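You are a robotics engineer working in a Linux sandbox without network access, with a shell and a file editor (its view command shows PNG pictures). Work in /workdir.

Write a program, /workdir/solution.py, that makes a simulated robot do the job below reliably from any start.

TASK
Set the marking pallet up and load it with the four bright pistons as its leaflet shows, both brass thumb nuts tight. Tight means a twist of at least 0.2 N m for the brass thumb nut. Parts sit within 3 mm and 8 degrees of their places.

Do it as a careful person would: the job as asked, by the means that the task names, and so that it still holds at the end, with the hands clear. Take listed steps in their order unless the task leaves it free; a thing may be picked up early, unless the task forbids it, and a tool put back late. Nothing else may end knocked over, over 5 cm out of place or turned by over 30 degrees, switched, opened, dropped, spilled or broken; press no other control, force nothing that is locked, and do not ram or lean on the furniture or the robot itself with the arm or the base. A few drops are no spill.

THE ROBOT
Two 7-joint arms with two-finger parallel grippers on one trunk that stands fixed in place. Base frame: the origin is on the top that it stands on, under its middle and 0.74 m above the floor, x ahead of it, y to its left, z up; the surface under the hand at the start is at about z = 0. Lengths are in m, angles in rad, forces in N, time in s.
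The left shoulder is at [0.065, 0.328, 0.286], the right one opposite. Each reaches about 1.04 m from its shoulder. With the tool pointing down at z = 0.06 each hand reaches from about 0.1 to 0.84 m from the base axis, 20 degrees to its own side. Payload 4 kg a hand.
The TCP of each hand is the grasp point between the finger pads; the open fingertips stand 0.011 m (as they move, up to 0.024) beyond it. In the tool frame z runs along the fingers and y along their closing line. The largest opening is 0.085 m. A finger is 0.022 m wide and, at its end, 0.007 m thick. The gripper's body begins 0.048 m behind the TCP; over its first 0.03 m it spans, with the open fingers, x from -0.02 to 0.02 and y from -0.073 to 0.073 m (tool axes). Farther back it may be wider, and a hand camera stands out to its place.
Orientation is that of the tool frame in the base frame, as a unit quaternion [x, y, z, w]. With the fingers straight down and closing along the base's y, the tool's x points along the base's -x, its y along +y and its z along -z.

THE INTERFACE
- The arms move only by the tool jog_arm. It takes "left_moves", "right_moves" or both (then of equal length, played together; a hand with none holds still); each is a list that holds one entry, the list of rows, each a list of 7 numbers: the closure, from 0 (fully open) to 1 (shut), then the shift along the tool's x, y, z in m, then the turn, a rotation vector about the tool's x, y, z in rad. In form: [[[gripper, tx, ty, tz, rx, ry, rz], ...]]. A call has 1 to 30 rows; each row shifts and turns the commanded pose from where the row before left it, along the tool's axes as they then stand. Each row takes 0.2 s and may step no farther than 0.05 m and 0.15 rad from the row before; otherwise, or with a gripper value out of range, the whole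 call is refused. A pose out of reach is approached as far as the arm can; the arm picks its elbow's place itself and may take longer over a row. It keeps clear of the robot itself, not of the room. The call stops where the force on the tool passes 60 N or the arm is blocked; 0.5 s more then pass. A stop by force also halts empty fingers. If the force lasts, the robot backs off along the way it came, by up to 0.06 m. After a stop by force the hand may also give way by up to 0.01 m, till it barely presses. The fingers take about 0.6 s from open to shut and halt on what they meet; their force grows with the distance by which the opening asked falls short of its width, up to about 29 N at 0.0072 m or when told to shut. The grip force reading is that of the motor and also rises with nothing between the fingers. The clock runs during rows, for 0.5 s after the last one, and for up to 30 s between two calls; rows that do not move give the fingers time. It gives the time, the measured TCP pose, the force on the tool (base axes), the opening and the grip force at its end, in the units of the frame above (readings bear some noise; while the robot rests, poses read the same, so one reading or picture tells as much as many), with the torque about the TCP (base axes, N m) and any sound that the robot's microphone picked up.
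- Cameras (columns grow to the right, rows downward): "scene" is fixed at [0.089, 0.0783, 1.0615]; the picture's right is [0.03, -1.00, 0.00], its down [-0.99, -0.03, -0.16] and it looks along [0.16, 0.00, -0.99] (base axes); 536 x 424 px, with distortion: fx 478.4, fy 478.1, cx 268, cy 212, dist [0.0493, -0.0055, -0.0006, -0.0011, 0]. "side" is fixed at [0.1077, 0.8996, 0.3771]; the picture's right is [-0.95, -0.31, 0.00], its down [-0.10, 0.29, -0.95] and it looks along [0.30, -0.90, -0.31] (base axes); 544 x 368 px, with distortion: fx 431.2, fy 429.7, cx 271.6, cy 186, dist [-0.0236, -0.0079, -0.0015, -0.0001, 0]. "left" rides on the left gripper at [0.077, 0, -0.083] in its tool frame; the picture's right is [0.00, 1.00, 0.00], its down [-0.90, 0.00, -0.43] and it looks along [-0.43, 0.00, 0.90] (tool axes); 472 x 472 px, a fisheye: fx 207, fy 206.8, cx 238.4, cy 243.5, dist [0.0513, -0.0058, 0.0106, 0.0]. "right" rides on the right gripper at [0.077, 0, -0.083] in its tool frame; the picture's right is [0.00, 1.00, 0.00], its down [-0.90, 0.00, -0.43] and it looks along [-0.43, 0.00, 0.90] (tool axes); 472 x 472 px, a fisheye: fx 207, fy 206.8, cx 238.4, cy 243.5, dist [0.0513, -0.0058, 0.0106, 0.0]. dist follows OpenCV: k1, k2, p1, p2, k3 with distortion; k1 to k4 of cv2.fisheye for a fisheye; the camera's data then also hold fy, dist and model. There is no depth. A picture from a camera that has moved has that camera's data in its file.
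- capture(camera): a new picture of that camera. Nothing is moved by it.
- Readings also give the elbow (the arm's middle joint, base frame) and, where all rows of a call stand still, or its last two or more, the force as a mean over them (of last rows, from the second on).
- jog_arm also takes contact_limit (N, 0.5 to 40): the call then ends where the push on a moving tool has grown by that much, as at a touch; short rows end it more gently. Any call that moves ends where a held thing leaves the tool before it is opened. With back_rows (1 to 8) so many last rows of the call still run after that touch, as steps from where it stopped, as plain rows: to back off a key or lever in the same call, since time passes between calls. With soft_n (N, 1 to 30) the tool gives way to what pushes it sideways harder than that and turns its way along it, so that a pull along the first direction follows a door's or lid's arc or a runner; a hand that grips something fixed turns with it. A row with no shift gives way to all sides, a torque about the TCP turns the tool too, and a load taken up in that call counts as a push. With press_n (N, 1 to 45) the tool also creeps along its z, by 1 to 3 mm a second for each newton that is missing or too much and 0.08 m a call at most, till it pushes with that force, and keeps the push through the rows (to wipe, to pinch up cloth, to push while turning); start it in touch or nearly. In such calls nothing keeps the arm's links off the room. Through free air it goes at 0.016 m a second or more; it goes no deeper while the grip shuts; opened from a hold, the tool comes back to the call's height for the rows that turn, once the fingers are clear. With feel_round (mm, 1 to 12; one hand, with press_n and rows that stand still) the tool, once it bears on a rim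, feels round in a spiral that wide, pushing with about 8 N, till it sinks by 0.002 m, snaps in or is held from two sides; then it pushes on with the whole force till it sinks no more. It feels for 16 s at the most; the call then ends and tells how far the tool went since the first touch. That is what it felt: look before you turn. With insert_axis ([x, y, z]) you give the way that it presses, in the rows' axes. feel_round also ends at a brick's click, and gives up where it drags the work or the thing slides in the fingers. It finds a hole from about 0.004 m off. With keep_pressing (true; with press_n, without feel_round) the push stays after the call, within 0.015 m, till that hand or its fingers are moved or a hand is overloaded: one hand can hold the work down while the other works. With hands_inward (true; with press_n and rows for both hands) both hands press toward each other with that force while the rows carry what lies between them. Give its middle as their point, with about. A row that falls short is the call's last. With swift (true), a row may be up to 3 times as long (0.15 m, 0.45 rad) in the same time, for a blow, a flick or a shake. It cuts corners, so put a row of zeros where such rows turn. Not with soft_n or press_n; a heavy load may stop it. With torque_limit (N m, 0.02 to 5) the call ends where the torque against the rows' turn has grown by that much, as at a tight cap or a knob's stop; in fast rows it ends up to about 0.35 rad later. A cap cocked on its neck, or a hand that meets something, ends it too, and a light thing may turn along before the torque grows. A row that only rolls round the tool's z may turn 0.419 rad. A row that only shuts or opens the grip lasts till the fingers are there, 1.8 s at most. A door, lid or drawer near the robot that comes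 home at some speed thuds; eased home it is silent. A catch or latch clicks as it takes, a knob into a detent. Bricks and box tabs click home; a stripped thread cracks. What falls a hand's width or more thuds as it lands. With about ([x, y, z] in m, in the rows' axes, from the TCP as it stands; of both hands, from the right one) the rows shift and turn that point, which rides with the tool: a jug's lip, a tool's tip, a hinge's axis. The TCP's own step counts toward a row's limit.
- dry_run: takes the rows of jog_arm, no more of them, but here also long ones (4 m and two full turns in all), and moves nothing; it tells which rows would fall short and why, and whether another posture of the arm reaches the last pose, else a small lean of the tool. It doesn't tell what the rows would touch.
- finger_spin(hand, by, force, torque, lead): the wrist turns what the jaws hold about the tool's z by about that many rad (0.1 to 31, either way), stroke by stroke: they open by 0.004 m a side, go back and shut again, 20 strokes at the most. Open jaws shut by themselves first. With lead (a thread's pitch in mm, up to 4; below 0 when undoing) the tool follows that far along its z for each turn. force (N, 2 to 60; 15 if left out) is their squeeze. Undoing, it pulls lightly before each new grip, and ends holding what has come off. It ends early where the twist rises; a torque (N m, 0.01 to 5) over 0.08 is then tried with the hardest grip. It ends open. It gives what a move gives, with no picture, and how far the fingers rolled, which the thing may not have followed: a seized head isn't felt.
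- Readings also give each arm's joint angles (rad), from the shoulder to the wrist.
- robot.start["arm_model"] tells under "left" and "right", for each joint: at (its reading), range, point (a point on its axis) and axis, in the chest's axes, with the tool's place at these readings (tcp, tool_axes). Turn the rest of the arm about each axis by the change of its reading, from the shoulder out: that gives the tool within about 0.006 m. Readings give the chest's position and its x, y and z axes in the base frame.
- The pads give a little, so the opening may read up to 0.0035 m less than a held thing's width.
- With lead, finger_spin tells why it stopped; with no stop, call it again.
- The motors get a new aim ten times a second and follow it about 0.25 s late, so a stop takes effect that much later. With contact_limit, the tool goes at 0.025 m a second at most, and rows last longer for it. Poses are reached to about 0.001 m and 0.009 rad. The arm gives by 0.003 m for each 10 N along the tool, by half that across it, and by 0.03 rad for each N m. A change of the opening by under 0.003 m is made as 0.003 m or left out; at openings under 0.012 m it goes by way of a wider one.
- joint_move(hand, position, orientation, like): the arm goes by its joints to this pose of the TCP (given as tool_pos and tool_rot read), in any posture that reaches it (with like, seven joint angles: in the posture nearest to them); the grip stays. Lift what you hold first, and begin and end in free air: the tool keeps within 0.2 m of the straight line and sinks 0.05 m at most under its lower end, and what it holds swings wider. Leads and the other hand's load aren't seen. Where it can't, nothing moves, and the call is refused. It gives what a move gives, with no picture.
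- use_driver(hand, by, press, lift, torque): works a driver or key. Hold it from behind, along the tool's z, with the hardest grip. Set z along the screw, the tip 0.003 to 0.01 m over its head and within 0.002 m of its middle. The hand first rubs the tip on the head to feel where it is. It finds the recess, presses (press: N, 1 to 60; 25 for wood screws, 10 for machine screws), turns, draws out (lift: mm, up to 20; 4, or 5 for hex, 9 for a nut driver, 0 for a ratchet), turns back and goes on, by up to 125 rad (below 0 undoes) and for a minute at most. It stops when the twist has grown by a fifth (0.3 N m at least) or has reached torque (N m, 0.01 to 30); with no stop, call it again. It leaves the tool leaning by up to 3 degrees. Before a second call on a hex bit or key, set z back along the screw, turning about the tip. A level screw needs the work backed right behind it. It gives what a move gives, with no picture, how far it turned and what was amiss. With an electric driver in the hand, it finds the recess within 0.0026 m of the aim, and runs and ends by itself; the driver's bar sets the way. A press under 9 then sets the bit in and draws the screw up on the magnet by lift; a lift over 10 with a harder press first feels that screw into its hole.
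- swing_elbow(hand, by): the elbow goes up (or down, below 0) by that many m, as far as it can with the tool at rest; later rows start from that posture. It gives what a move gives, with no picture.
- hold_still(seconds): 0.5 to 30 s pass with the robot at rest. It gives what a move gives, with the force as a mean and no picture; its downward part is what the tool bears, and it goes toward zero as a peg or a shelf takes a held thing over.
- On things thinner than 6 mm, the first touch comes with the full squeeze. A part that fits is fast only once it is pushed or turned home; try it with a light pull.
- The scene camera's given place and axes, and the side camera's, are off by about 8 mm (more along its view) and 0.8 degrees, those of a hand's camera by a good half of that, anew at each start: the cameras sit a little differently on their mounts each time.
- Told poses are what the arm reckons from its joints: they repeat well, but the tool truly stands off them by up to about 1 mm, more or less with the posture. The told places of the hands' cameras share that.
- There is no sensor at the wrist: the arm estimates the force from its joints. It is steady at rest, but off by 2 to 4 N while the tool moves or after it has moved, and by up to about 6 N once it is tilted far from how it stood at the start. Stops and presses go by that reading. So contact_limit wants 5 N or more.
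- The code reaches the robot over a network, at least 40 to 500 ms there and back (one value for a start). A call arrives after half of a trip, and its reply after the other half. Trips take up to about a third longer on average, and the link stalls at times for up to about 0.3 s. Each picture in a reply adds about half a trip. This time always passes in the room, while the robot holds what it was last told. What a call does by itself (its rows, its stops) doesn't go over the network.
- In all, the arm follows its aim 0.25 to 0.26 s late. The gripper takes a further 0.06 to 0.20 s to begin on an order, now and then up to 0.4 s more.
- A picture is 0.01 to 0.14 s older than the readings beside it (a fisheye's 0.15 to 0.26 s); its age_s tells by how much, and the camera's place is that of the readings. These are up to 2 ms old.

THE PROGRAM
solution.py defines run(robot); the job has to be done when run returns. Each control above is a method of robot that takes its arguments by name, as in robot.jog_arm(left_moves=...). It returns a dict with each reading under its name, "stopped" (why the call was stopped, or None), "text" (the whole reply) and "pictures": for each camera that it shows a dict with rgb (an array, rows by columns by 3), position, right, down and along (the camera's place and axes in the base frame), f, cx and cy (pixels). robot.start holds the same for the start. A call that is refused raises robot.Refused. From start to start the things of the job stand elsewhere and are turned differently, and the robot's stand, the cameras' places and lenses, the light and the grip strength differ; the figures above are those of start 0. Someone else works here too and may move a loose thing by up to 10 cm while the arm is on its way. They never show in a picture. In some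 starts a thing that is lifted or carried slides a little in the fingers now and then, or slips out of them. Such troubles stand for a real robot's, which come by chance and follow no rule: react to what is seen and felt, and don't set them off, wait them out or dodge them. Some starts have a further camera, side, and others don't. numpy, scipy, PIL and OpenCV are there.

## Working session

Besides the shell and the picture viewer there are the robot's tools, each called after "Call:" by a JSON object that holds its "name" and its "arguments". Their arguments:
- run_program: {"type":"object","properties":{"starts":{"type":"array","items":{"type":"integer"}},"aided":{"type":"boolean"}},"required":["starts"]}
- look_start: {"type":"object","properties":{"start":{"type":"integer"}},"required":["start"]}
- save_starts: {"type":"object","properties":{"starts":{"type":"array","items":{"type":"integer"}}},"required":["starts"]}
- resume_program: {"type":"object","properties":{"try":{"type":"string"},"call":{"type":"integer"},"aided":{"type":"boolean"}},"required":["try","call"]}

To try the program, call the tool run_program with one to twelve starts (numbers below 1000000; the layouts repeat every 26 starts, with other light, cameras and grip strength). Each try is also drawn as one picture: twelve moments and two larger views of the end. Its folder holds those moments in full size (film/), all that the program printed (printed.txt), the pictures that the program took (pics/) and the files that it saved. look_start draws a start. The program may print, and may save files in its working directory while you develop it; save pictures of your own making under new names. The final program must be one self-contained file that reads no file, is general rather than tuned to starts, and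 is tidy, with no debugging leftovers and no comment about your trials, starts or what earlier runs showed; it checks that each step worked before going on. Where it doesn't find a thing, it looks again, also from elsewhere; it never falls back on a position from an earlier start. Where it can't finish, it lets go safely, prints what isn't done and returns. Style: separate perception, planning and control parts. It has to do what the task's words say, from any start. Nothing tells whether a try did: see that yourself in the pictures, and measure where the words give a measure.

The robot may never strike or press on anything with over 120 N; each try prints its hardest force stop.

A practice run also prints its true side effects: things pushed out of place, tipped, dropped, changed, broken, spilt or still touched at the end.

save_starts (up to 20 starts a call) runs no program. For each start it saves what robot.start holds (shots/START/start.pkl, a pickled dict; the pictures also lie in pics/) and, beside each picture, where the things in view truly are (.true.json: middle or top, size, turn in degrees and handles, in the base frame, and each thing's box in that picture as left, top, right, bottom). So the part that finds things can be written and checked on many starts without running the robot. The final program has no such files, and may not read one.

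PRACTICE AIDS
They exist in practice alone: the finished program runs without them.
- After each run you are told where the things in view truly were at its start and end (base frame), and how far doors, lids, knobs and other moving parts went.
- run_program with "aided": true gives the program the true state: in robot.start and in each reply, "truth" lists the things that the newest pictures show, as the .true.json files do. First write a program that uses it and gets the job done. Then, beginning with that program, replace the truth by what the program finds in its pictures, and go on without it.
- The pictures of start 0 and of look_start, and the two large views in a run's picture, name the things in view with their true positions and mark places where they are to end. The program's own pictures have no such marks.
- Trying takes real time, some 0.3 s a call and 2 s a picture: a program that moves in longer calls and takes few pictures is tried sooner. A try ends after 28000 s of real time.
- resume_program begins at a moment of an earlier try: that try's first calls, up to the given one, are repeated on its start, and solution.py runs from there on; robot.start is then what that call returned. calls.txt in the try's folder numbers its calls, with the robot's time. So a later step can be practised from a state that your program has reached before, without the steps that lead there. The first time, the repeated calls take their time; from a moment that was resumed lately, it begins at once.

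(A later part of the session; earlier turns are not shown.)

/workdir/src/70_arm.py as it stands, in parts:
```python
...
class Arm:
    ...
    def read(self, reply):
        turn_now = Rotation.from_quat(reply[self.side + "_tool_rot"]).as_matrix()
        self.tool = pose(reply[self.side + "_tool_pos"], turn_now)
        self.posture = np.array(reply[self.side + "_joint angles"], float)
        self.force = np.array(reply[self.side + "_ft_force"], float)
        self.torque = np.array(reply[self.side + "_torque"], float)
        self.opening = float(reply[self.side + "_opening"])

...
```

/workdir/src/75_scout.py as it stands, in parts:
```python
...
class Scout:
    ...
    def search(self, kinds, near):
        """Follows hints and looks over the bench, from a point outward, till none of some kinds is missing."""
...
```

```bash
cd /workdir; ls runs | tail -30; cat dev/feel.py | head -40; grep -n "" runs/031_start74/printed.txt | sed -n 1,5p; awk '/== PICK index pin/{f=1} f{print}' runs/031_start74/printed.txt | head -90 | cut -c1-220
```

```text
023_start5
023_start9
024_start9
025_start0
025_start1
025_start3
025_start7
026_start7
027_start1
028_start34
028_start36
028_start37
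028_start38
029_start52
029_start53
029_start55
029_start59
029_start60
030_start62
030_start63
030_start64
030_start66
030_start67
031_start68
031_start69
031_start72
031_start73
031_start74
032_start73
033_start73
import glob,re,sys
for f in sorted(glob.glob('/workdir/runs/*/printed.txt')):
    if int(f.split('/')[-2][:3])<int(sys.argv[1]): continue
    L=open(f).read().split('\n'); pick=''
    for i,l in enumerate(L):
        if l.startswith('== PICK'): pick=re.sub(r'\(.*\) yaw.*pitch','p',l[8:])[:28]
        if 'feel_round' in l:
            prev=re.search(r'e\[(.*?)\]',L[i-1]); nxt=re.search(r'e\[(.*?)\]',L[i+1])
            print(f.split('/')[-2],l.split()[0],pick.ljust(28),'before',prev and prev.group(1).split()[-1],'|',(l.split('went:')[-1] if 'went' in l else l[-80:]).replace('| stopped in row 2:','')[:70],'| after',nxt and nxt.group(1).split()[-1])
1:  #1 r joint  [ 499.8 -395.1  393.3] e F[1.4 2.6 1.4] op 85.1 t 6 
2:  #2 r joint  [ 307.8 -623.1  497.4] e F[0.4 1.8 0.1] op 85.1 t 10 
3:  #3 l joint  [435.6  17.6 294.7] e F[1.4 1.1 1.9] op 85.1 t 13 
4:  #4 l jog_a  [435.9  18.1 294.9] e[-0.1  0.6 -0.1] F[1.2 1.3 1.9] op 85.1 t 13 
5:  #5 capture
== PICK index pin (330.3 423.9 16.0) yaw 1.0 tilt 0.0 sc 1.10 gr 1.02 S left cost 0.9 pitch 0 grip 0 goal 2.5s
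  #132 l joint  [330.2 423.8 113.8] e F[1.6 0.5 0.5] op 85.1 t 293 
  #133 l jog_a  [330.5 423.8 113.9] e[ 0.2 -0.1 -0.3] F[1.3 0.3 0.3] op 39.6 t 294 
  #134 capture
     focus index pin (330.5 423.7 16.0) yaw 1.5 tilt 0.0 sc 1.12 gr 0.92 S d [ 0.2 -0.2  0. ] r [-0.  -0.   0.5]
  #135 l jog_a  [330.5 423.8 113.9] e[ 0.   0.1 -0.3] F[1.5 0.4 0.3] op 39.6 t 296 
  #136 l jog_a {'contact_limit': 9} [330.4 423.7  43.6] e[-0.1 -0.  -0.6] F[-0.3  1.3  1.2] op 39.6 t 300 
  #137 capture
     focus index pin (330.4 424.0 16.0) yaw 2.2 tilt 0.0 sc 1.07 gr 0.62 S d [-0.1  0.2  0. ] r [-0.  -0.   0.6]
  #138 l jog_a  [330.5 423.8  43.7] e[ 0.   0.1 -0.5] F[-0.3  1.3  1.3] op 14.1 t 302 
  #139 l jog_a  [330.9 423.7 164. ] e[ 0.4 -0.  -0.2] F[-0.5 -0.2  0.5] op 14.1 t 304 
== PUT (466.7 111.0 24.0) yaw -69.9 tilt 0.0 cost 0.8
  #140 l joint  [466.5 111.  163.2] e F[0.4 0.5 1.3] op 14.1 t 307 
  #141 l jog_a  [466.5 111.  163.9] e[-0.   0.   0.3] F[0.4 0.5 1.1] op 14.1 t 307 
  #142 capture
     held sup 0.80 n 44 shift [-0.4 -0.1 -0.2] rot [-0.1 -0.9 -0.1]
     pallet sup 0.88 n 619 d [-0.2  0.1 -0. ] r [ 0.2 -0.1  0. ]
  #143 l jog_a  [466.6 111.1 163.9] e[ 0.2 -0.   0.3] F[0.3 0.1 1.1] op 14.1 t 308 
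  #144 l jog_a {'contact_limit': 12} [466.5 110.7  73.7] e[ 0.1 -0.4 -0.7] F[-0.4  1.3  1.8] op 14.1 t 313 
  #145 capture
     held sup 0.86 n 63 shift [-0.2 -0.8  1. ] rot [ 0.1 -0.3  0. ]
     pallet sup 0.83 n 470 d [-0.3 -0.4  0.1] r [ 0.2 -0.1 -0. ]
     tab hole off by [-0.1 -0.5  0. ]
  #146 l jog_a  [466.6 111.7  69.7] e[ 0.5 -0.3 -0.7] F[-0.6  0.2  1.7] op 14.1 t 314 
  #147 l jog_a {'contact_limit': 8} [466.4 111.6  52.3] e[ 0.3 -0.4  1.9] F[-2.1  0.8  8.2] op 14.1 t 316 
  #148 l jog_a  [466.3 111.8  52.2] e[ 0.2 -0.2  1.8] F[0.1 0.1 1.7] op 22.9 t 317 
  #149 l jog_a  [466.9 111.9  99.7] e[ 0.8 -0.1 -0.7] F[-0.2 -0.5  0.6] op 22.9 t 319 
  #150 capture
     seated index pin (466.5 111.4 23.9) yaw -70.0 tilt 0.1 sc 0.93 gr 0.86 S vs release d [-0.2 -0.  -0.1] r [0.  0.1 0. ] vs goal d [ 0.2  0.1 -0.1] r [ 0.  -0.1  0. ]
     tab hole off by [ 0.1  0.1 -0. ]
     pallet sup 0.87 n 590 d [-0.1 -0.1 -0.3] r [ 0.2 -0.  -0. ]
  #151 l jog_a  [466.8 112.3 163.1] e[ 0.7  0.3 -0.5] F[-0.3 -0.7  0.4] op 22.9 t 321 
== STATE 151 index pin
== PICK index pin (570.0 409.6 16.0) yaw -0.2 tilt 0.0 sc 1.03 gr 1.45 S left cost 0.7 pitch 0 grip 0 goal 1.2s
  #152 l joint  [570.1 409.9 114. ] e F[ 0.1 -1.5  0.4] op 22.9 t 326 
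  #153 l jog_a  [570.1 409.6 113.9] e[ 0.1  0.  -0.3] F[-0.1 -1.4  0.6] op 39.6 t 327 
  #154 capture
     focus index pin (569.9 409.5 16.0) yaw -0.9 tilt 0.0 sc 0.99 gr 0.92 S d [-0. -0.  0.] r [-0.   0.  -0.7]
  #155 l jog_a  [570.1 409.6 113.9] e[ 0.2  0.1 -0.3] F[-0.1 -1.4  0.4] op 39.6 t 329 
  #156 l jog_a {'contact_limit': 9} [570.1 409.4  44. ] e[ 0.2 -0.1 -0.2] F[0.7 0.7 1.2] op 39.6 t 333 
  #157 capture
     focus index pin (569.8 409.4 16.0) yaw -0.2 tilt 0.0 sc 1.01 gr 0.62 S d [-0.2 -0.1  0. ] r [-0.   0.   0.6]
  #158 l jog_a  [569.8 409.3  43.9] e[-0.1 -0.2 -0.3] F[0.4 0.6 1.3] op 14.1 t 334 
  #159 l jog_a  [569.5 409.3 164. ] e[-0.4 -0.2 -0.2] F[-0.8 -0.2 -0.7] op 14.1 t 337 
== PUT (470.7 31.3 24.0) yaw -102.1 tilt 0.0 cost 0.7
  #160 l joint  [470.9  31.3 163.6] e F[-0.2  0.8  0.3] op 14.1 t 340 
  #161 l jog_a  [470.9  31.4 163.7] e[ 0.3  0.1 -0.3] F[-0.4  0.9  0.1] op 14.1 t 341 
  #162 capture
     held sup 0.84 n 50 shift [-0.5 -0.5 -0.1] rot [ 0.1 -1.1  0. ]
     pallet sup 0.87 n 664 d [ 0.2 -0.1 -0.1] r [ 0.1 -0.  -0. ]
  #163 l jog_a  [470.8  32.  164.1] e[0.4 0.4 0.1] F[0.4 0.9 0.2] op 14.1 t 342 
  #164 l jog_a {'contact_limit': 12} [470.4  31.7  75.9] e[-0.   0.1  0.9] F[ 0.2 -0.3  2.4] op 14.1 t 346 
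  #165 capture
     held sup 0.84 n 63 shift [-0.4 -0.5 -0.1] rot [-0.1 -0.  -0. ]
     pallet sup 0.84 n 537 d [-0.2  0.1  0.2] r [ 0.1 -0.1 -0. ]
     tab hole off by [ 0.4 -0.4 -0. ]
  #166 l jog_a  [470.   32.8  70.1] e[-0.1  0.6  0.3] F[ 1.3 -0.2  2.1] op 14.1 t 348 
  #167 l jog_a {'contact_limit': 8} [470.4  32.   52.1] e[ 0.3 -0.2  2.3] F[-1.8  0.2  6.2] op 14.1 t 350 
  #168 l jog_a  [470.4  32.1  51.9] e[ 0.3 -0.1  2.1] F[-0.4 -0.2  2.3] op 22.9 t 351 
  #169 l jog_a  [470.6  32.  100.2] e[ 0.5 -0.2  0.4] F[-0.5  1.1  1. ] op 22.9 t 353 
  #170 capture
     seated index pin (470.5 31.5 24.0) yaw -102.2 tilt 0.0 sc 0.94 gr 0.86 S vs release d [-0.2 -0.2  0. ] r [ 0. -0. -0.] vs goal d [0.2 0.2 0. ] r [-0.  0.  0.]
     tab hole off by [-0.   0.5 -0. ]
     pallet sup 0.86 n 639 d [-0.  -0.2  0.1] r [ 0.1  0.  -0. ]
  #171 l jog_a  [470.8  32.2 164.8] e[0.7 0.  0.8] F[0.7 0.7 1.3] op 22.9 t 354 
== STATE 171 index pin
== PICK index pin (576.0 369.5 16.0) yaw 0.3 tilt 0.0 sc 0.98 gr 0.54 S left cost 0.8 pitch 0 grip 0 goal 0.9s
  #172 l joint  [553.1 190.1 169.2] e F[ 0.  -0.6  1.5] op 22.9 t 357 
  #173 l joint  [575.7 369.6 114.2] e F[ 0.5 -1.1  1.7] op 22.9 t 359 
  #174 l jog_a  [575.7 369.5 114.1] e[-0.3 -0.  -0.1] F[ 0.3 -1.6 -0.2] op 39.6 t 360 
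  #175 capture
     focus index pin (576.0 369.4 16.0) yaw 0.4 tilt 0.0 sc 1.08 gr 0.92 S d [-0.1 -0.1  0. ] r [ 0.  -0.   0.1]
  #176 l jog_a  [575.8 369.5 114.2] e[-0.2  0.1 -0. ] F[ 0.2 -1.6 -0.1] op 39.6 t 362 
  #177 l jog_a {'contact_limit': 9} [575.8 369.4  43.6] e[-0.2 -0.  -0.6] F[-0.7  0.6  0.4] op 39.6 t 366 
  #178 capture
     focus index pin (575.6 369.7 16.0) yaw 1.1 tilt 0.0 sc 1.06 gr 0.62 S d [-0.3  0.2  0. ] r [ 0.  -0.   0.7]
  #179 l jog_a  [575.9 369.5  43.7] e[-0.1  0.1 -0.5] F[-0.8  0.7  0.5] op 13.6 t 369 
  #180 l jog_a  [576.2 369.2 163.4] e[ 0.2 -0.2 -0.8] F[-0.2  0.  -0.4] op 13.6 t 371 
== PUT (302.7 102.8 24.0) yaw -40.9 tilt 0.0 cost 0.8
  #181 l joint  [302.3 102.1 163.5] e F[ 1.  -0.1  0.1] op 13.6 t 374 
  #182 l jog_a  [302.8 102.3 163.3] e[ 0.1 -0.5 -0.3] F[ 1.   0.  -0.1] op 13.6 t 375 
  #183 capture
     held sup 0.84 n 43 shift [-0.1 -0.4 -0.5] rot [-0.1 -0.4 -0. ]
     pallet sup 0.86 n 479 d [ 0.3 -0.4  0.7] r [ 0.1 -0.1 -0. ]
  #184 l jog_a  [302.5 102.9 163.6] e[-0.1 -0.2  0. ] F[0.8 0.1 0.3] op 13.6 t 376 
  #185 l jog_a {'contact_limit': 12} [301.6 102.9  73.9] e[-1.  -0.2 -0.2] F[-0.4  0.3  2.1] op 13.6 t 380 
  #186 capture
     held sup 0.84 n 46 shift [-0.1 -0.5 -0.1] rot [ 0.  -0.1 -0. ]
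     pallet sup 0.83 n 278 d [0.2 0.  0.7] r [ 0.  -0.2 -0. ]
     tab hole off by [ 0.5 -0.5  0. ]
```

```bash
cd /workdir; cat > dev/pins.py <<'EOF'
import glob,re,sys,collections
kind=sys.argv[2] if len(sys.argv)>2 else 'index pin'
stats=collections.defaultdict(lambda:[0,0])
for f in sorted(glob.glob('/workdir/runs/*/printed.txt')):
    if int(f.split('/')[-2][:3])<int(sys.argv[1]): continue
    L=open(f).read().split('\n'); blocks=[]; cur=None
    for l in L:
        if l.startswith('== PICK'):
            cur=[l] if kind in l else None
            if cur: blocks.append(cur)
        elif l.startswith('== STATE'): cur=None
        elif cur: cur.append(l)
    for b in blocks:
        if ' goal ' not in b[0]: continue
        low=[l for l in b if "'contact_limit': 8" in l]
        if not low: continue
        pitch=re.search(r'pitch (\d+)',b[0]).group(1)
        es=[re.search(r'e\[(.*?)\]',l).group(1).split()[-1] for l in low]
        feel=sum('feel_round' in l for l in b)
        held=[re.search(r'shift (\[.*?\]) rot (\[.*?\])',l).group(0) for l in b if 'held sup' in l]
        tabs=[l.split('by')[-1] for l in b if 'tab hole' in l]
        stats[pitch][0]+=1; stats[pitch][1]+=feel>0
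        if feel or pitch!='0': print(f.split('/')[-2],low[0].split()[0],'p',pitch,'feel',feel,es,tabs[:1],held[:2] if feel else '')
print(dict(stats))
EOF
python3 dev/pins.py 17 | cut -c1-260
```

```text
020_start10 #161 p 8 feel 0 ['-0.2', '1.9'] [' [-0.1  1.  -0.2]'] 
020_start10 #186 p 8 feel 1 ['2.6', '16.2', '0.3'] [' [ 0.5 -0.1  0.1]'] ['shift [0.2 0.5 1.3] rot [-0.  -0.2  0. ]', 'shift [ 0.3 -0.2  0.9] rot [ 0.1  0.2 -0. ]']
020_start10 #210 p 8 feel 0 ['3.4', '0.9'] [' [ 0.3 -0.3  0.1]'] 
020_start4 #142 p 0 feel 2 ['4.1', '0.3', '11.6', '1.7'] [' [ 0.2 -0.4 -0.4]'] ['shift [-0.2 -0.2  0.5] rot [ 0.  -0.6  0. ]', 'shift [-0.1  0.1  0.1] rot [ 0.   0.1 -0. ]']
020_start4 #169 p 8 feel 0 ['-0.5', '1.6'] [' [ 0.2 -0.8 -0.3]'] 
020_start4 #192 p 8 feel 0 ['-0.6', '2.'] [' [-0.2  2.3 -0. ]'] 
020_start6 #182 p 15 feel 0 ['-0.2', '1.9'] [' [ 0.5 -1.7 -0.1]'] 
020_start6 #204 p 22 feel 0 ['-0.2', '2.1'] [' [ 0.   0.5 -0.1]'] 
021_start14 #187 p 8 feel 0 ['0.1', '2.6'] [' [-0.2  0.3 -0.6]'] 
021_start18 #198 p 40 feel 1 ['5.4', '-0.2', '2.5'] [' [ 0.4  0.  -0. ]'] ['shift [-0.5  0.5 -0.4] rot [-0.   0.6  0. ]', 'shift [-0.3  0.2 -0.4] rot [ 0.  0. -0.]']
021_start20 #183 p 8 feel 0 ['1.3', '1.3'] [' [-0.1  0.8 -0.2]'] 
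021_start25 #169 p 0 feel 1 ['4.4', '-0.4', '2.2'] [' [ 0.2 -0.7 -0.6]'] ['shift [ 0.1 -0.4  0.8] rot [-0.  -0.3 -0. ]', 'shift [ 0.3  0.3 -0.7] rot [-0.   0.6  0. ]']
021_start25 #194 p 60 feel 5 ['4.6', '-0.3', '10.9', '8.3', '6.7', '2.7', '16.3', '9.4', '-0.2'] [' [-0.1  0.5 -0.6]'] ['shift [-1.9 -1.   1.1] rot [-0.1  0.2 -0.1]', 'shift [ 0.1 -0.1  0.2] rot [-0.1  0.2 -0.1]']
021_start25 #237 p 8 feel 0 ['0.6', '0.9'] [' [ 0.7 -0.1 -0.2]'] 
021_start25 #793 p 60 feel 2 ['3.8', '17.4', '11.5', '3.'] [' [ 0.2 -0.1 -0.4]'] ['shift [0.2 0.9 0.4] rot [-0.  -0.9  0. ]', 'shift [-0.1 -0.2  0.1] rot [ 0.  -0.3 -0.1]']
021_start4 #156 p 0 feel 1 ['3.7', '16.4', '0.7'] [' [-0.1 -0.3 -0.2]'] ['shift [-0.2 -0.   0.6] rot [ 0.  -0.6  0. ]', 'shift [-0.1  0.   0.3] rot [ 0.  -0.2 -0. ]']
021_start4 #181 p 15 feel 0 ['-1.4', '1.7'] [' [ 0.2 -0.2 -0.1]'] 
021_start4 #307 p 60 feel 0 ['6.8'] [] 
021_start6 #166 p 8 feel 0 ['0.5', '1.6'] [' [-0.3  0.5 -0.2]'] 
021_start6 #188 p 15 feel 0 ['0.2', '3.4'] [' [-0.5  1.6  0.2]'] 
021_start6 #210 p 22 feel 0 ['0.', '2.3'] [' [ 0.3  0.5 -0.2]'] 
021_start9 #128 p 22 feel 0 ['-0.1', '2.4'] [' [-0.8 -0.3  0.1]'] 
021_start9 #174 p 8 feel 0 ['-0.3', '2.9'] [' [-0.4  0.1 -0.2]'] 
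021_start9 #197 p 15 feel 1 ['-0.4', '10.7', '0.5'] [' [-0.9 -0.1 -0.3]'] ['shift [ 1.3 -0.6  4.2] rot [ 0.1 -0.2 -0. ]', 'shift [-0.2 -0.2  0.7] rot [-0.   0.4  0. ]']
022_start13 #206 p 8 feel 0 ['2.6'] [' [-0.  -0.2  0. ]'] 
022_start13 #226 p 8 feel 0 ['11.9', '2.2'] [' [ 0.   1.8 -0. ]'] 
022_start19 #169 p 40 feel 1 ['11.2', '4.3'] [' [ 0.2  0.1 -0. ]'] ['shift [-3.9 -0.2  4.3] rot [ 0.1  2.  -0. ]', 'shift [-0.5 -0.1  0.9] rot [0.1 0.7 0. ]']
022_start19 #207 p 0 feel 1 ['17.2', '11.3', '3.5'] [' [-0.7  4.5 -0. ]'] ['shift [-0.5 -0.9  0.2] rot [ 0.1 -1.1  0. ]', 'shift [-0.3  0.3  0.3] rot [-0.  -0.7 -0. ]']
022_start19 #231 p 22 feel 0 ['2.6'] [' [-0.1  0.1 -0. ]'] 
022_start19 #256 p 15 feel 0 ['2.2'] [' [-0.1  0.5  0. ]'] 
022_start4 #182 p 0 feel 1 ['17.1', '1.5'] [' [ 0.4 -0.6 -0. ]'] ['shift [ 0.2 -0.3  4.8] rot [ 0.  -0.3  0. ]', 'shift [-0.2  0.1  0.1] rot [-0.  -0.4 -0. ]']
022_start4 #205 p 0 feel 1 ['17.6', '2.3'] [' [-0.  -0.3 -0. ]'] ['shift [-0.1 -0.1  0.9] rot [ 0.  -0.6  0. ]', 'shift [-0.1  0.  -0.5] rot [-0.  -0.2  0. ]']
022_start4 #228 p 15 feel 0 ['2.'] [' [ 0.2 -0.2 -0. ]'] 
022_start4 #299 p 50 feel 1 ['12.4', '12.3', '2.2'] [' [0.3 2.7 0. ]'] ['shift [ 0.4  0.1 -0.8] rot [ 0.2  0.2 -0.2]', 'shift [ 0.3 -0.7 -0.6] rot [ 0.1  0.5 -0.2]']
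022_start6 #177 p 15 feel 0 ['3.3', '3.3'] [' [-0.1 -0.9  0. ]'] 
022_start6 #198 p 22 feel 0 ['1.5', '1.4'] [' [-0.2  1.  -0. ]'] 
023_start18 #210 p 40 feel 0 ['1.1'] [' [ 0.4 -0.3 -0. ]'] 
023_start2 #229 p 8 feel 0 ['2.2'] [' [ 0.6 -0.2 -0. ]'] 
023_start25 #192 p 60 feel 2 ['15.5', '8.7', '2.9'] [' [-0.5  0.4 -0. ]'] ['shift [-0.2 -0.   1.5] rot [ 0.  -0.7  0. ]', 'shift [-0.2 -0.1  0.4] rot [ 0.  -0.   0.1]']
023_start25 #218 p 8 feel 0 ['1.8', '1.8'] [' [ 0.9 -0.5 -0. ]'] 
023_start5 #233 p 30 feel 0 ['12.3', '2.3'] [' [-0.1  3.4 -0. ]'] 
023_start5 #256 p 8 feel 0 ['3.3'] [' [ 0.1 -0.6 -0. ]'] 
023_start5 #276 p 15 feel 0 ['2.6'] [' [-0.4  0.1 -0. ]'] 
023_start9 #138 p 22 feel 0 ['1.3'] [' [ 0.   0.2 -0. ]'] 
023_start9 #159 p 8 feel 0 ['2.'] [' [-0.1  0.1 -0. ]'] 
023_start9 #190 p 8 feel 0 ['1.7'] [' [ 0.1  0.1 -0. ]'] 
023_start9 #211 p 15 feel 0 ['0.4', '0.4'] [' [-0.8 -0.2 -0. ]'] 
025_start0 #225 p 60 feel 0 ['2.1'] [' [ 0.5  0.3 -0. ]'] 
025_start0 #263 p 22 feel 0 ['-0.7'] [' [ 0.3 -0.7 -0. ]'] 
025_start0 #311 p 30 feel 0 ['5.6'] [' [-0.3 -0.5  0. ]'] 
025_start1 #298 p 60 feel 0 ['0.3'] [' [ 0.1 -0.6 -0. ]'] 
025_start1 #367 p 30 feel 0 ['1.5'] [' [ 0.2  0.3 -0. ]'] 
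025_start3 #243 p 60 feel 0 ['1.2'] [' [ 0.1 -0.1 -0. ]'] 
025_start3 #268 p 30 feel 0 ['2.4'] [' [-0.5 -0.1 -0. ]'] 
028_start36 #199 p 8 feel 0 ['1.2'] [' [-0.2  0.2 -0. ]'] 
028_start36 #256 p 8 feel 0 ['1.8'] [' [ 0.1 -0.3 -0. ]'] 
028_start36 #302 p 50 feel 0 ['6.4'] [] 
028_start36 #329 p 8 feel 0 ['1.6'] [' [ 0.  -0.4  0. ]'] 
028_start38 #256 p 0 feel 1 ['17.2', '1.1'] [' [-0.   0.2 -0. ]'] ['shift [ 0.2 -1.1  4.8] rot [-0.  -0.1 -0. ]', 'shift [-0.2 -0.4  0. ] rot [-0.  -0.1 -0. ]']
028_start38 #313 p 40 feel 0 ['2.5'] [' [-0.  -0.1 -0. ]'] 
028_start38 #357 p 30 feel 0 ['4.5', '4.5'] [' [-0.5 -0.8  0. ]'] 
029_start52 #157 p 22 feel 0 ['-0.3'] [' [ 0.4  0.5 -0. ]'] 
029_start52 #218 p 15 feel 0 ['2.8'] [' [-0.1  0.4 -0. ]'] 
029_start53 #146 p 22 feel 0 ['3.4'] [' [-0.5  0.1 -0. ]'] 
029_start53 #166 p 0 feel 1 ['17.7', '1.7'] [' [ 0.5  0.5 -0. ]'] ['shift [-0.1 -0.1  0.9] rot [ 0.  -0.4 -0. ]', 'shift [-0.1 -0.5 -0.3] rot [-0.   0.3  0. ]']
029_start53 #188 p 30 feel 0 ['4.4'] [' [-0.1 -0.2  0. ]'] 
029_start53 #208 p 8 feel 0 ['1.7', '1.7'] [' [-0.4  1.4 -0. ]'] 
029_start55 #196 p 30 feel 0 ['1.9'] [' [-0.3  0.3 -0. ]'] 
029_start59 #194 p 8 feel 0 ['2.3'] [' [-0.2  0.1 -0. ]'] 
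029_start59 #214 p 8 feel 0 ['1.4'] [' [ 0.5 -0.1  0. ]'] 
029_start60 #161 p 22 feel 0 ['2.9'] [' [-0.4  0.1 -0. ]'] 
029_start60 #181 p 8 feel 0 ['1.7'] [' [0.  0.7 0. ]'] 
029_start60 #204 p 15 feel 1 ['18.1', '1.9'] [' [-0.3  0.1  0. ]'] ['shift [-0.2  0.5 -0.4] rot [-0.  0.  0.]', 'shift [-0.1  0.2 -0.5] rot [ 0.   0.5 -0. ]']
030_start62 #189 p 8 feel 0 ['1.7'] [' [ 0.3  0.2 -0. ]'] 
030_start62 #209 p 8 feel 0 ['1.4'] [' [-0.   0.5 -0. ]'] 
030_start63 #145 p 30 feel 0 ['2.7'] [' [0.2 0.4 0. ]'] 
030_start63 #166 p 22 feel 0 ['1.7'] [' [-0.5  0.4 -0. ]'] 
030_start63 #206 p 8 feel 0 ['2.'] [' [ 0.1 -0.   0. ]'] 
030_start64 #143 p 8 feel 0 ['2.'] [' [ 0.2 -0.  -0. ]'] 
030_start64 #185 p 15 feel 0 ['2.8'] [' [ 0.2 -0.4  0. ]'] 
030_start64 #206 p 15 feel 2 ['21.4', '12.2', '4.6'] [' [ 0.2 -0.2  0. ]'] ['shift [0.2 0.1 0.1] rot [ 0.1  0.2 -0. ]', 'shift [0.1 0.2 0.5] rot [ 0.   0.2 -0. ]']
030_start66 #189 p 8 feel 0 ['1.8'] [' [ 0.4  0.2 -0. ]'] 
030_start67 #172 p 8 feel 0 ['2.9'] [' [-0.1 -0.4 -0. ]'] 
030_start67 #213 p 15 feel 0 ['2.6'] [' [ 0.2  0.3 -0. ]'] 
031_start68 #147 p 30 feel 0 ['2.9'] [' [-0.2 -0.6 -0. ]'] 
031_start68 #168 p 15 feel 2 ['18.2', '12.', '2.3'] [' [-0.2  0.3 -0. ]'] ['shift [-0.2  1.4  0.4] rot [ 0.1 -0.2 -0. ]', 'shift [-0.3 -0.3 -0.5] rot [ 0.2 -0.5 -0. ]']
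031_start68 #195 p 8 feel 0 ['1.8'] [' [ 0.3 -0.2 -0. ]'] 
031_start68 #216 p 8 feel 0 ['1.1'] [' [-0.6 -0.4  0. ]'] 
031_start69 #148 p 22 feel 2 ['16.6', '10.8', '0.4'] [' [-0.2  0.1 -0. ]'] ['shift [0.2 0.1 1. ] rot [ 0.1 -0.5 -0. ]', 'shift [ 0.1 -0.2  0.2] rot [ 0.1 -0.7 -0. ]']
031_start69 #213 p 8 feel 0 ['1.9'] [' [ 0.1 -0.4 -0. ]'] 
031_start72 #170 p 8 feel 0 ['1.2'] [' [-0.  -0.1 -0. ]'] 
031_start72 #214 p 8 feel 2 ['16.9', '13.8', '6.4'] [' [ 0.  -0.4 -0. ]'] ['shift [0.5 0.4 1.6] rot [ 0.2  0.1 -0. ]', 'shift [ 0.3 -0.5 -0.7] rot [ 0.1  0.3 -0. ]']
031_start72 #358 p 50 feel 0 ['12.4', '2.3'] [' [ 0.6 -3.4  0. ]'] 
031_start73 #143 p 8 feel 0 ['1.1'] [' [-0.3 -0.3 -0. ]'] 
031_start73 #187 p 8 feel 0 ['1.'] [' [-0.  -0.7 -0. ]'] 
031_start74 #208 p 22 feel 2 ['17.2', '9.', '8.7', '-0.3'] [' [ 0.4 -1.2  0. ]'] ['shift [ 0.1 -0.2  0.7] rot [-0.1 -0.6  0. ]', 'shift [-0.6 -0.5  0.1] rot [ 0.2 -0.3 -0.1]']
{'0': [72, 8], '8': [37, 2], '15': [15, 4], '22': [13, 2], '40': [4, 2], '60': [7, 3], '50': [3, 1], '30': [9, 0]}
```

```bash
cd /workdir; for x in "029_start53 166" "029_start60 204" "030_start64 206" "031_start68 168" "031_start69 148" "031_start72 214" "031_start74 208"; do set -- $x; echo "=== $x"; awk -v n="#$2 " 'index($0,n){k=NR} {a[NR]=$0} END{for(i=k-8;i<=k+9;i++) print a[i]}' runs/$1/printed.txt | grep -v "capture" | cut -c1-200 | sed 's/contact_limit/cl/'; done
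```

```text
=== 029_start53 166
     pallet sup 0.93 n 213 d [-0.3  0.1  0.8] r [ 0. -0.  0.]
  #162 l jog_a  [437.5 295.3 163.5] e[ 0.4 -0.1 -0.1] F[ 3.1 -0.4 -0.6] op 14.0 t 435 
  #163 l jog_a {'cl': 12} [437.7 295.4  75.1] e[ 0.6 -0.  -0.4] F[ 2.4 -0.5  0.3] op 14.0 t 440 
     held sup 0.74 n 47 shift [-0.1 -0.5 -0.3] rot [-0.   0.3  0. ]
     pallet sup 0.93 n 167 d [-0.3  0.   0.8] r [ 0.  -0.1 -0.1]
     tab hole off by [ 0.5  0.5 -0. ]
  #165 l jog_a  [437.8 294.8  69.7] e[ 0.5 -0.3 -0.5] F[ 1.9 -1.4 -0.2] op 14.0 t 442 
  #166 l jog_a {'cl': 8} [438.1 294.6  67.9] e[ 0.8 -0.5 17.7] F[ 3.8 -1.4  1.2] op 14.0 t 443 stopped in row 3: TOUCH
  #167 l jog_a {'press_n': 10, 'feel_round': 3.0} [435.5 295.1  52. ] e[ -1.8   0.  -15.9] F[ 3.9 -0.4  0.8] op 14.0 t 448 went: [-0.0024, 0.0005, -0.0159] | stopped in row 2: it sank and bears again,
  #168 l jog_a {'cl': 8} [435.6 295.1  51.9] e[0.1 0.  1.7] F[ 2.6 -0.4  4.8] op 14.0 t 449 
  #169 l jog_a  [435.5 295.2  51.8] e[0.  0.1 1.6] F[ 3.2 -0.6 -0.2] op 23.6 t 451 
  #170 l jog_a  [435.5 295.  100. ] e[ 0.  -0.1 -0.2] F[ 1.4  0.1 -0.2] op 23.6 t 453 
     seated index pin (436.4 295.2 23.9) yaw -26.2 tilt 0.1 sc 0.79 gr 0.88 S vs release d [-0.8 -0.9 -0.1] r [0.1 0.  0. ] vs goal d [-0.4  1.1 -0.1] r [-0.1 -0.1  0. ]
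     tab hole off by [-0.4 -0.5 -0. ]
     pallet sup 0.94 n 189 d [ 0.2 -0.2  0.7] r [ 0. -0.  0.]
  #172 l jog_a  [435.2 295.1 163.8] e[-0.3  0.   0.2] F[ 2.2  0.1 -0.5] op 23.6 t 455 
=== 029_start60 204
     pallet sup 0.93 n 203 d [ 0.3 -0.1 -0. ] r [ 0.1 -0.1 -0. ]
  #200 l jog_a  [273.7 332.1 163.8] e[-0.5  0.  -0. ] F[ 0.6 -1.3 -0.8] op 14.0 t 453 
  #201 l jog_a {'cl': 12} [274.7 332.1  74.2] e[ 0.5  0.  -0.1] F[-0.9  0.2 -0.3] op 14.0 t 458 
     held sup 0.67 n 69 shift [-0.1  0.2 -0.5] rot [ 0.   0.5 -0. ]
     pallet sup 0.90 n 152 d [-0.5 -0.2  0.4] r [-0.  -0.2  0. ]
     tab hole off by [-0.3  0.1  0. ]
  #203 l jog_a  [274.9 332.2  68.5] e[ 0.6 -0.3 -0.3] F[-1.5  0.7  0.3] op 14.0 t 459 
  #204 l jog_a {'cl': 8} [275.4 332.1  66.9] e[ 1.1 -0.4 18.1] F[-0.6  0.   0.8] op 14.0 t 460 stopped in row 3: TOUCH
  #205 l jog_a {'press_n': 10, 'feel_round': 3.0} [274.3 333.3  50.8] e[  0.    0.8 -16.1] F[-1.2 -0.1  1.8] op 14.0 t 464 went: [-0.0008, 0.0009, -0.016] | stopped in row 2: it sank and bears again, 
  #206 l jog_a {'cl': 8} [274.3 333.3  50.7] e[0.  0.  1.9] F[-1.6 -0.2  7.6] op 14.0 t 465 
  #207 l jog_a  [274.3 333.3  50.7] e[0.  0.  1.9] F[-1.1  0.   1.7] op 22.9 t 466 
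  #208 l jog_a  [274.  333.2  98.9] e[-0.3 -0.1  0.1] F[-1.3  0.3 -3.4] op 22.9 t 468 
     seated index pin (269.5 332.8 23.8) yaw -125.1 tilt 0.1 sc 0.77 gr 0.80 S vs release d [-0.7 -0.1 -0.2] r [ 0.1 -0.1 -0. ] vs goal d [-0.6  0.3 -0.2] r [ 0.  -0.1  0. ]
     tab hole off by [0.2 1.2 0. ]
     pallet sup 0.91 n 159 d [-0.1 -0.2 -0.1] r [ 0.  -0.2 -0. ]
  #210 l jog_a  [274.2 333.2 164.1] e[-0.1 -0.1  0.3] F[ 0.2 -0.2 -3.2] op 22.9 t 470 
=== 030_start64 206
     pallet sup 0.93 n 234 d [-0.3 -0.2 -0.3] r [-0.1 -0.2  0. ]
  #202 l jog_a  [230.2 347.8 163.5] e[ 0.2 -0.2 -0.2] F[ 0.9 -0.1 -0.6] op 13.5 t 449 
  #203 l jog_a {'cl': 12} [230.1 347.3  74.4] e[ 0.1 -0.7 -0.4] F[ 0.4 -1.2  1.4] op 13.5 t 454 
     held sup 0.57 n 45 shift [0.1 0.2 0.5] rot [ 0.   0.2 -0. ]
     pallet sup 0.89 n 157 d [0.2 0.4 0.2] r [-0. -0.  0.]
     tab hole off by [ 0.2 -0.2  0. ]
  #205 l jog_a  [230.3 347.9  71.6] e[ 0.  -0.3  1.3] F[ 0.2 -1.1  7.5] op 13.5 t 455 
  #206 l jog_a {'cl': 8} [230.4 348.   71.7] e[ 0.1 -0.2 21.4] F[ 0.4 -0.8  1.3] op 13.5 t 456 stopped in row 2: TOUCH
  #207 l jog_a {'press_n': 10, 'feel_round': 3.0} [227.9 344.7  63. ] e[-2.4 -3.5 -8.7] F[-1.3 -0.7  1.8] op 13.5 t 467 went: [-0.0028, -0.0034, -0.0087] | stopped in row 2: it sank and bears again, o
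  #208 l jog_a {'cl': 8} [228.3 344.8  62.5] e[ 0.4  0.1 12.2] F[-0.7 -0.4 -0.5] op 13.5 t 468 stopped in row 2: TOUCH
  #209 l jog_a {'press_n': 10, 'feel_round': 3.0} [228.5 348.4  55. ] e[ 0.6  3.7 -7.5] F[ 0.  -1.4  1.3] op 13.5 t 474 went: [0.0, 0.0038, -0.0071] | stopped in row 2: it sank and bears again, or is 
  #210 l jog_a {'cl': 8} [228.4 348.4  54.9] e[-0.1  0.   4.6] F[-0.3 -1.8  0. ] op 13.5 t 475 stopped in row 2: TOUCH
  #211 l jog_a  [228.4 348.4  54.8] e[-0.1  0.  -0.1] F[-0.4 -1.8 -0.4] op 22.7 t 476 
  #212 l jog_a  [227.9 347.8 104.6] e[-0.6 -0.6 -0.3] F[-0.3 -1.  -1.2] op 22.7 t 478 
     seated index pin (224.0 347.8 24.7) yaw 86.9 tilt 0.1 sc 0.42 gr 0.85 S vs release d [-0.4  1.9  0.7] r [-0.1  0.1  0. ] vs goal d [ 0.3 -1.9  0.7] r [ 0.1 -0.1 -0. ]
     tab hole off by [-0.5 -3.9  0. ]
=== 031_start68 168
     pallet sup 0.85 n 574 d [0.1 0.3 0.2] r [ 0.2 -0.   0.1]
  #164 l jog_a  [321.8  61.2 163.7] e[-0.1  0.4  0.2] F[-0.7 -0.8 -0.8] op 14.0 t 423 
  #165 l jog_a {'cl': 12} [321.7  60.6  73.7] e[-0.2 -0.2 -1.2] F[-1.  -1.3 -1.9] op 14.0 t 428 
     held sup 0.79 n 66 shift [-0.3 -0.3 -0.5] rot [ 0.2 -0.5 -0. ]
     pallet sup 0.81 n 291 d [-0.  -0.2  0.5] r [ 0.1 -0.   0.1]
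     tab hole off by [-0.2  0.3 -0. ]
  #167 l jog_a  [321.1  60.4  68.6] e[-0.6 -0.5 -0.8] F[-0.1  0.2 -2. ] op 14.0 t 430 
  #168 l jog_a {'cl': 8} [321.1  60.   67.6] e[-0.6 -0.9 18.2] F[-0.8 -0.4 -1.5] op 14.0 t 431 stopped in row 3: TOUCH
  #169 l jog_a {'press_n': 10, 'feel_round': 3.0} [318.8  63.1  61.4] e[-2.9  2.2 -6.2] F[-1.5 -0.2 -1. ] op 14.0 t 436 went: [-0.0025, 0.0028, -0.0059] | stopped in row 2: it sank and bears again, or
  #170 l jog_a {'cl': 8} [318.9  63.   61.4] e[ 0.1 -0.1 12. ] F[-1.   0.6 -0.7] op 14.0 t 438 stopped in row 3: TOUCH
  #171 l jog_a {'press_n': 10, 'feel_round': 3.0} [320.8  62.8  51.8] e[ 2.  -0.3 -9.6] F[-0.5  0.6  0. ] op 14.0 t 443 went: [0.002, 0.0, -0.0095] | stopped in row 2: it sank and bears again, or is h
  #172 l jog_a {'cl': 8} [320.8  62.7  51.7] e[ 0.  -0.1  2.3] F[-1.1  1.5  4.2] op 14.0 t 444 
  #173 l jog_a  [320.8  62.8  51.7] e[0.  0.  2.3] F[-0.5  1.3 -0.7] op 23.7 t 446 
  #174 l jog_a  [321.   63.2  99.6] e[0.2 0.4 0.2] F[-0.2 -0.3 -1.4] op 23.7 t 448 
     seated index pin (320.4 66.4 24.2) yaw -22.4 tilt 0.2 sc 0.93 gr 0.82 S vs release d [-0.8 -0.1  0.2] r [ 0.1 -0.2 -0. ] vs goal d [-0.7  0.3  0.2] r [-0.  -0.2  0. ]
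     tab hole off by [-0.3 -0.  -0. ]
=== 031_start69 148
     pallet sup 0.84 n 651 d [ 0.4 -0.3 -0.3] r [-0.1 -0.  -0. ]
  #144 l jog_a  [263.9  88.9 163.8] e[0.5 0.3 0.1] F[-1.9 -0.4  0. ] op 14.0 t 351 
  #145 l jog_a {'cl': 12} [262.7  89.1  76.4] e[-0.7  0.5  0.6] F[-0.7  0.2  1. ] op 14.0 t 355 
     held sup 0.86 n 49 shift [ 0.1 -0.2  0.2] rot [ 0.1 -0.7 -0. ]
     pallet sup 0.84 n 478 d [ 0.  -0.1 -0.3] r [-0.1  0.1  0.1]
     tab hole off by [-0.2  0.1 -0. ]
  #147 l jog_a  [262.6  88.6  72.1] e[-0.8 -0.3  1. ] F[-0.9  0.4  1.2] op 14.0 t 356 
  #148 l jog_a {'cl': 8} [262.9  87.9  67.7] e[-0.5 -1.  16.6] F[0.2 0.6 1.4] op 14.0 t 358 stopped in row 4: TOUCH
  #149 l jog_a {'press_n': 10, 'feel_round': 3.0} [264.5  93.   61.9] e[ 1.1  4.1 -5.8] F[-0.6  1.2  1.6] op 14.0 t 363 went: [0.0015, 0.0047, -0.0059] | stopped in row 2: it sank and bears again, or 
  #150 l jog_a {'cl': 8} [264.6  92.5  61.9] e[ 0.1 -0.5 10.8] F[-0.7  0.7  1.2] op 14.0 t 364 stopped in row 3: TOUCH
  #151 l jog_a {'press_n': 10, 'feel_round': 3.0} [264.7  88.8  51.5] e[  0.2  -4.2 -10.4] F[-2.2 -0.6  1.2] op 14.0 t 371 went: [0.0003, -0.0036, -0.0101] | stopped in row 2: it sank and bears again,
  #152 l jog_a {'cl': 8} [264.7  88.5  51.5] e[ 0.  -0.3  0.4] F[-2.1 -0.6  0.8] op 14.0 t 372 
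  #153 l jog_a  [264.7  88.5  51.4] e[ 0.  -0.3  0.3] F[-1.8 -0.8  0.5] op 22.4 t 373 
  #154 l jog_a  [264.   89.2 101.2] e[-0.7  0.4  0.1] F[-2.   0.4  0.7] op 22.4 t 375 
     seated index pin (268.7 94.0 24.2) yaw -73.1 tilt 0.1 sc 0.91 gr 0.81 S vs release d [ 0.6 -0.1  0.2] r [0.  0.1 0. ] vs goal d [0.6 0.  0.2] r [0.  0.1 0. ]
     tab hole off by [-0.2 -0.3 -0. ]
=== 031_start72 214
     pallet sup 0.82 n 513 d [ 0.1 -0.2  0.5] r [ 0.1 -0.1 -0.1]
  #210 l jog_a  [273.4  18.3 163.9] e[ 0.1  0.1 -0.2] F[0.1 1.5 1. ] op 14.0 t 518 
  #211 l jog_a {'cl': 12} [272.8  19.   76.6] e[-0.5  0.8 -0.1] F[-0.2  0.6  1.3] op 14.0 t 522 
     held sup 0.83 n 46 shift [ 0.3 -0.5 -0.7] rot [ 0.1  0.3 -0. ]
     pallet sup 0.77 n 313 d [0.1 0.1 0.4] r [ 0.1  0.  -0. ]
     tab hole off by [ 0.  -0.4 -0. ]
  #213 l jog_a  [273.1  19.3  71.4] e[-0.3  0.6  0.4] F[-0.2  0.2  1.2] op 14.0 t 524 
  #214 l jog_a {'cl': 8} [272.5  18.7  67.9] e[-0.9 -0.  16.9] F[-0.8 -0.5  2.3] op 14.0 t 526 stopped in row 4: TOUCH
  #215 l jog_a {'press_n': 10, 'feel_round': 3.0} [274.1  21.1  64.9] e[ 0.7  2.4 -3. ] F[-1.2 -0.2  7.5] op 13.6 t 543 went: [0.0014, 0.0023, -0.0027]
  #216 l jog_a {'cl': 8} [274.4  21.6  64.8] e[ 0.3  0.5 13.8] F[-1.1  0.6  0.7] op 14.0 t 544 stopped in row 3: TOUCH
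  #217 l jog_a {'press_n': 10, 'feel_round': 3.0} [271.3  22.3  57.5] e[-2.8  1.2 -7.3] F[-1.1  0.9  2.2] op 14.0 t 549 went: [-0.0022, 0.0007, -0.0062] | stopped in row 2: it sank and bears again, or
  #218 l jog_a {'cl': 8} [271.4  22.2  57.4] e[ 0.1 -0.1  6.4] F[-0.3  0.8  2.6] op 14.0 t 550 stopped in row 3: TOUCH
  #219 l jog_a  [271.4  22.2  57.3] e[ 0.1 -0.1 -0.1] F[-0.3  0.6  1.5] op 22.8 t 551 
  #220 l jog_a  [271.5  22.7 106.7] e[ 0.2  0.4 -0.7] F[-1.  -0.7  0. ] op 22.8 t 553 
     seated index pin (275.5 20.0 24.0) yaw 44.6 tilt 0.1 sc 0.14 gr 0.88 S vs release d [ 0.5  0.6 -0. ] r [ 0. -0.  0.] vs goal d [-0.8 -0.  -0. ] r [-0.   0.1  0. ]
     tab hole off by [ 0.4 -3.1 -0. ]
=== 031_start74 208
     pallet sup 0.84 n 617 d [ 0.9 -0.3  0.9] r [ 0.1 -0.2 -0. ]
  #204 l jog_a  [298.3  17.5 162.9] e[0.4 0.4 0.8] F[-1.  -1.4  0.1] op 14.1 t 415 
  #205 l jog_a {'cl': 12} [297.6  17.6  72.8] e[-0.3  0.5 -1.1] F[-0.6 -0.4  1.7] op 14.1 t 420 
     held sup 0.76 n 68 shift [-0.6 -0.5  0.1] rot [ 0.2 -0.3 -0.1]
     pallet sup 0.85 n 408 d [ 0.5 -0.7  0.9] r [-0.  -0.2 -0. ]
     tab hole off by [ 0.4 -1.2  0. ]
  #207 l jog_a  [296.9  15.9  68.1] e[-0.5  0.  -0.8] F[ 0.2 -0.9  1. ] op 14.1 t 421 
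  #208 l jog_a {'cl': 8} [297.4  15.9  66.1] e[-0.   0.  17.2] F[-0.5 -1.5  0.5] op 14.1 t 422 stopped in row 4: TOUCH
  #209 l jog_a {'press_n': 10, 'feel_round': 3.0} [291.7  16.1  58. ] e[-5.7  0.2 -8.1] F[-2.1 -0.2  0.8] op 14.1 t 434 went: [-0.0057, 0.0005, -0.008] | stopped in row 2: it sank and bears again, or 
  #210 l jog_a {'cl': 8} [291.7  16.   57.9] e[ 0.  -0.1  9. ] F[-2.3 -1.2  0.3] op 14.1 t 435 stopped in row 3: TOUCH
  #211 l jog_a  [291.4  17.4  58.8] e[ 0.1  0.1 -0.1] F[-1.3 -1.  -0.1] op 14.1 t 436 
  #212 l jog_a {'cl': 8} [291.6  16.9  57.6] e[ 0.3 -0.4  8.7] F[-1.4 -1.   0.2] op 14.1 t 437 stopped in row 4: TOUCH
  #213 l jog_a {'press_n': 10, 'feel_round': 3.0} [281.4  17.2  45.3] e[ -9.9  -0.1 -12.3] F[-1.6 -0.5  1.1] op 14.1 t 446 went: [-0.01, 0.0003, -0.0125] | stopped in row 2: it sank and bears again, o
  #214 l jog_a {'cl': 8} [281.8  17.   48.6] e[ 0.4 -0.2 -0.3] F[-0.5 -1.  -0.1] op 14.1 t 447 
  #215 l jog_a  [281.8  17.   48.5] e[ 0.4 -0.2 -0.4] F[-0.6 -0.9  0. ] op 22.9 t 448 
  #216 l jog_a  [281.5  16.8  99. ] e[ 0.1 -0.4  0.1] F[ 0.1 -1.1 -0.9] op 22.9 t 449 
```

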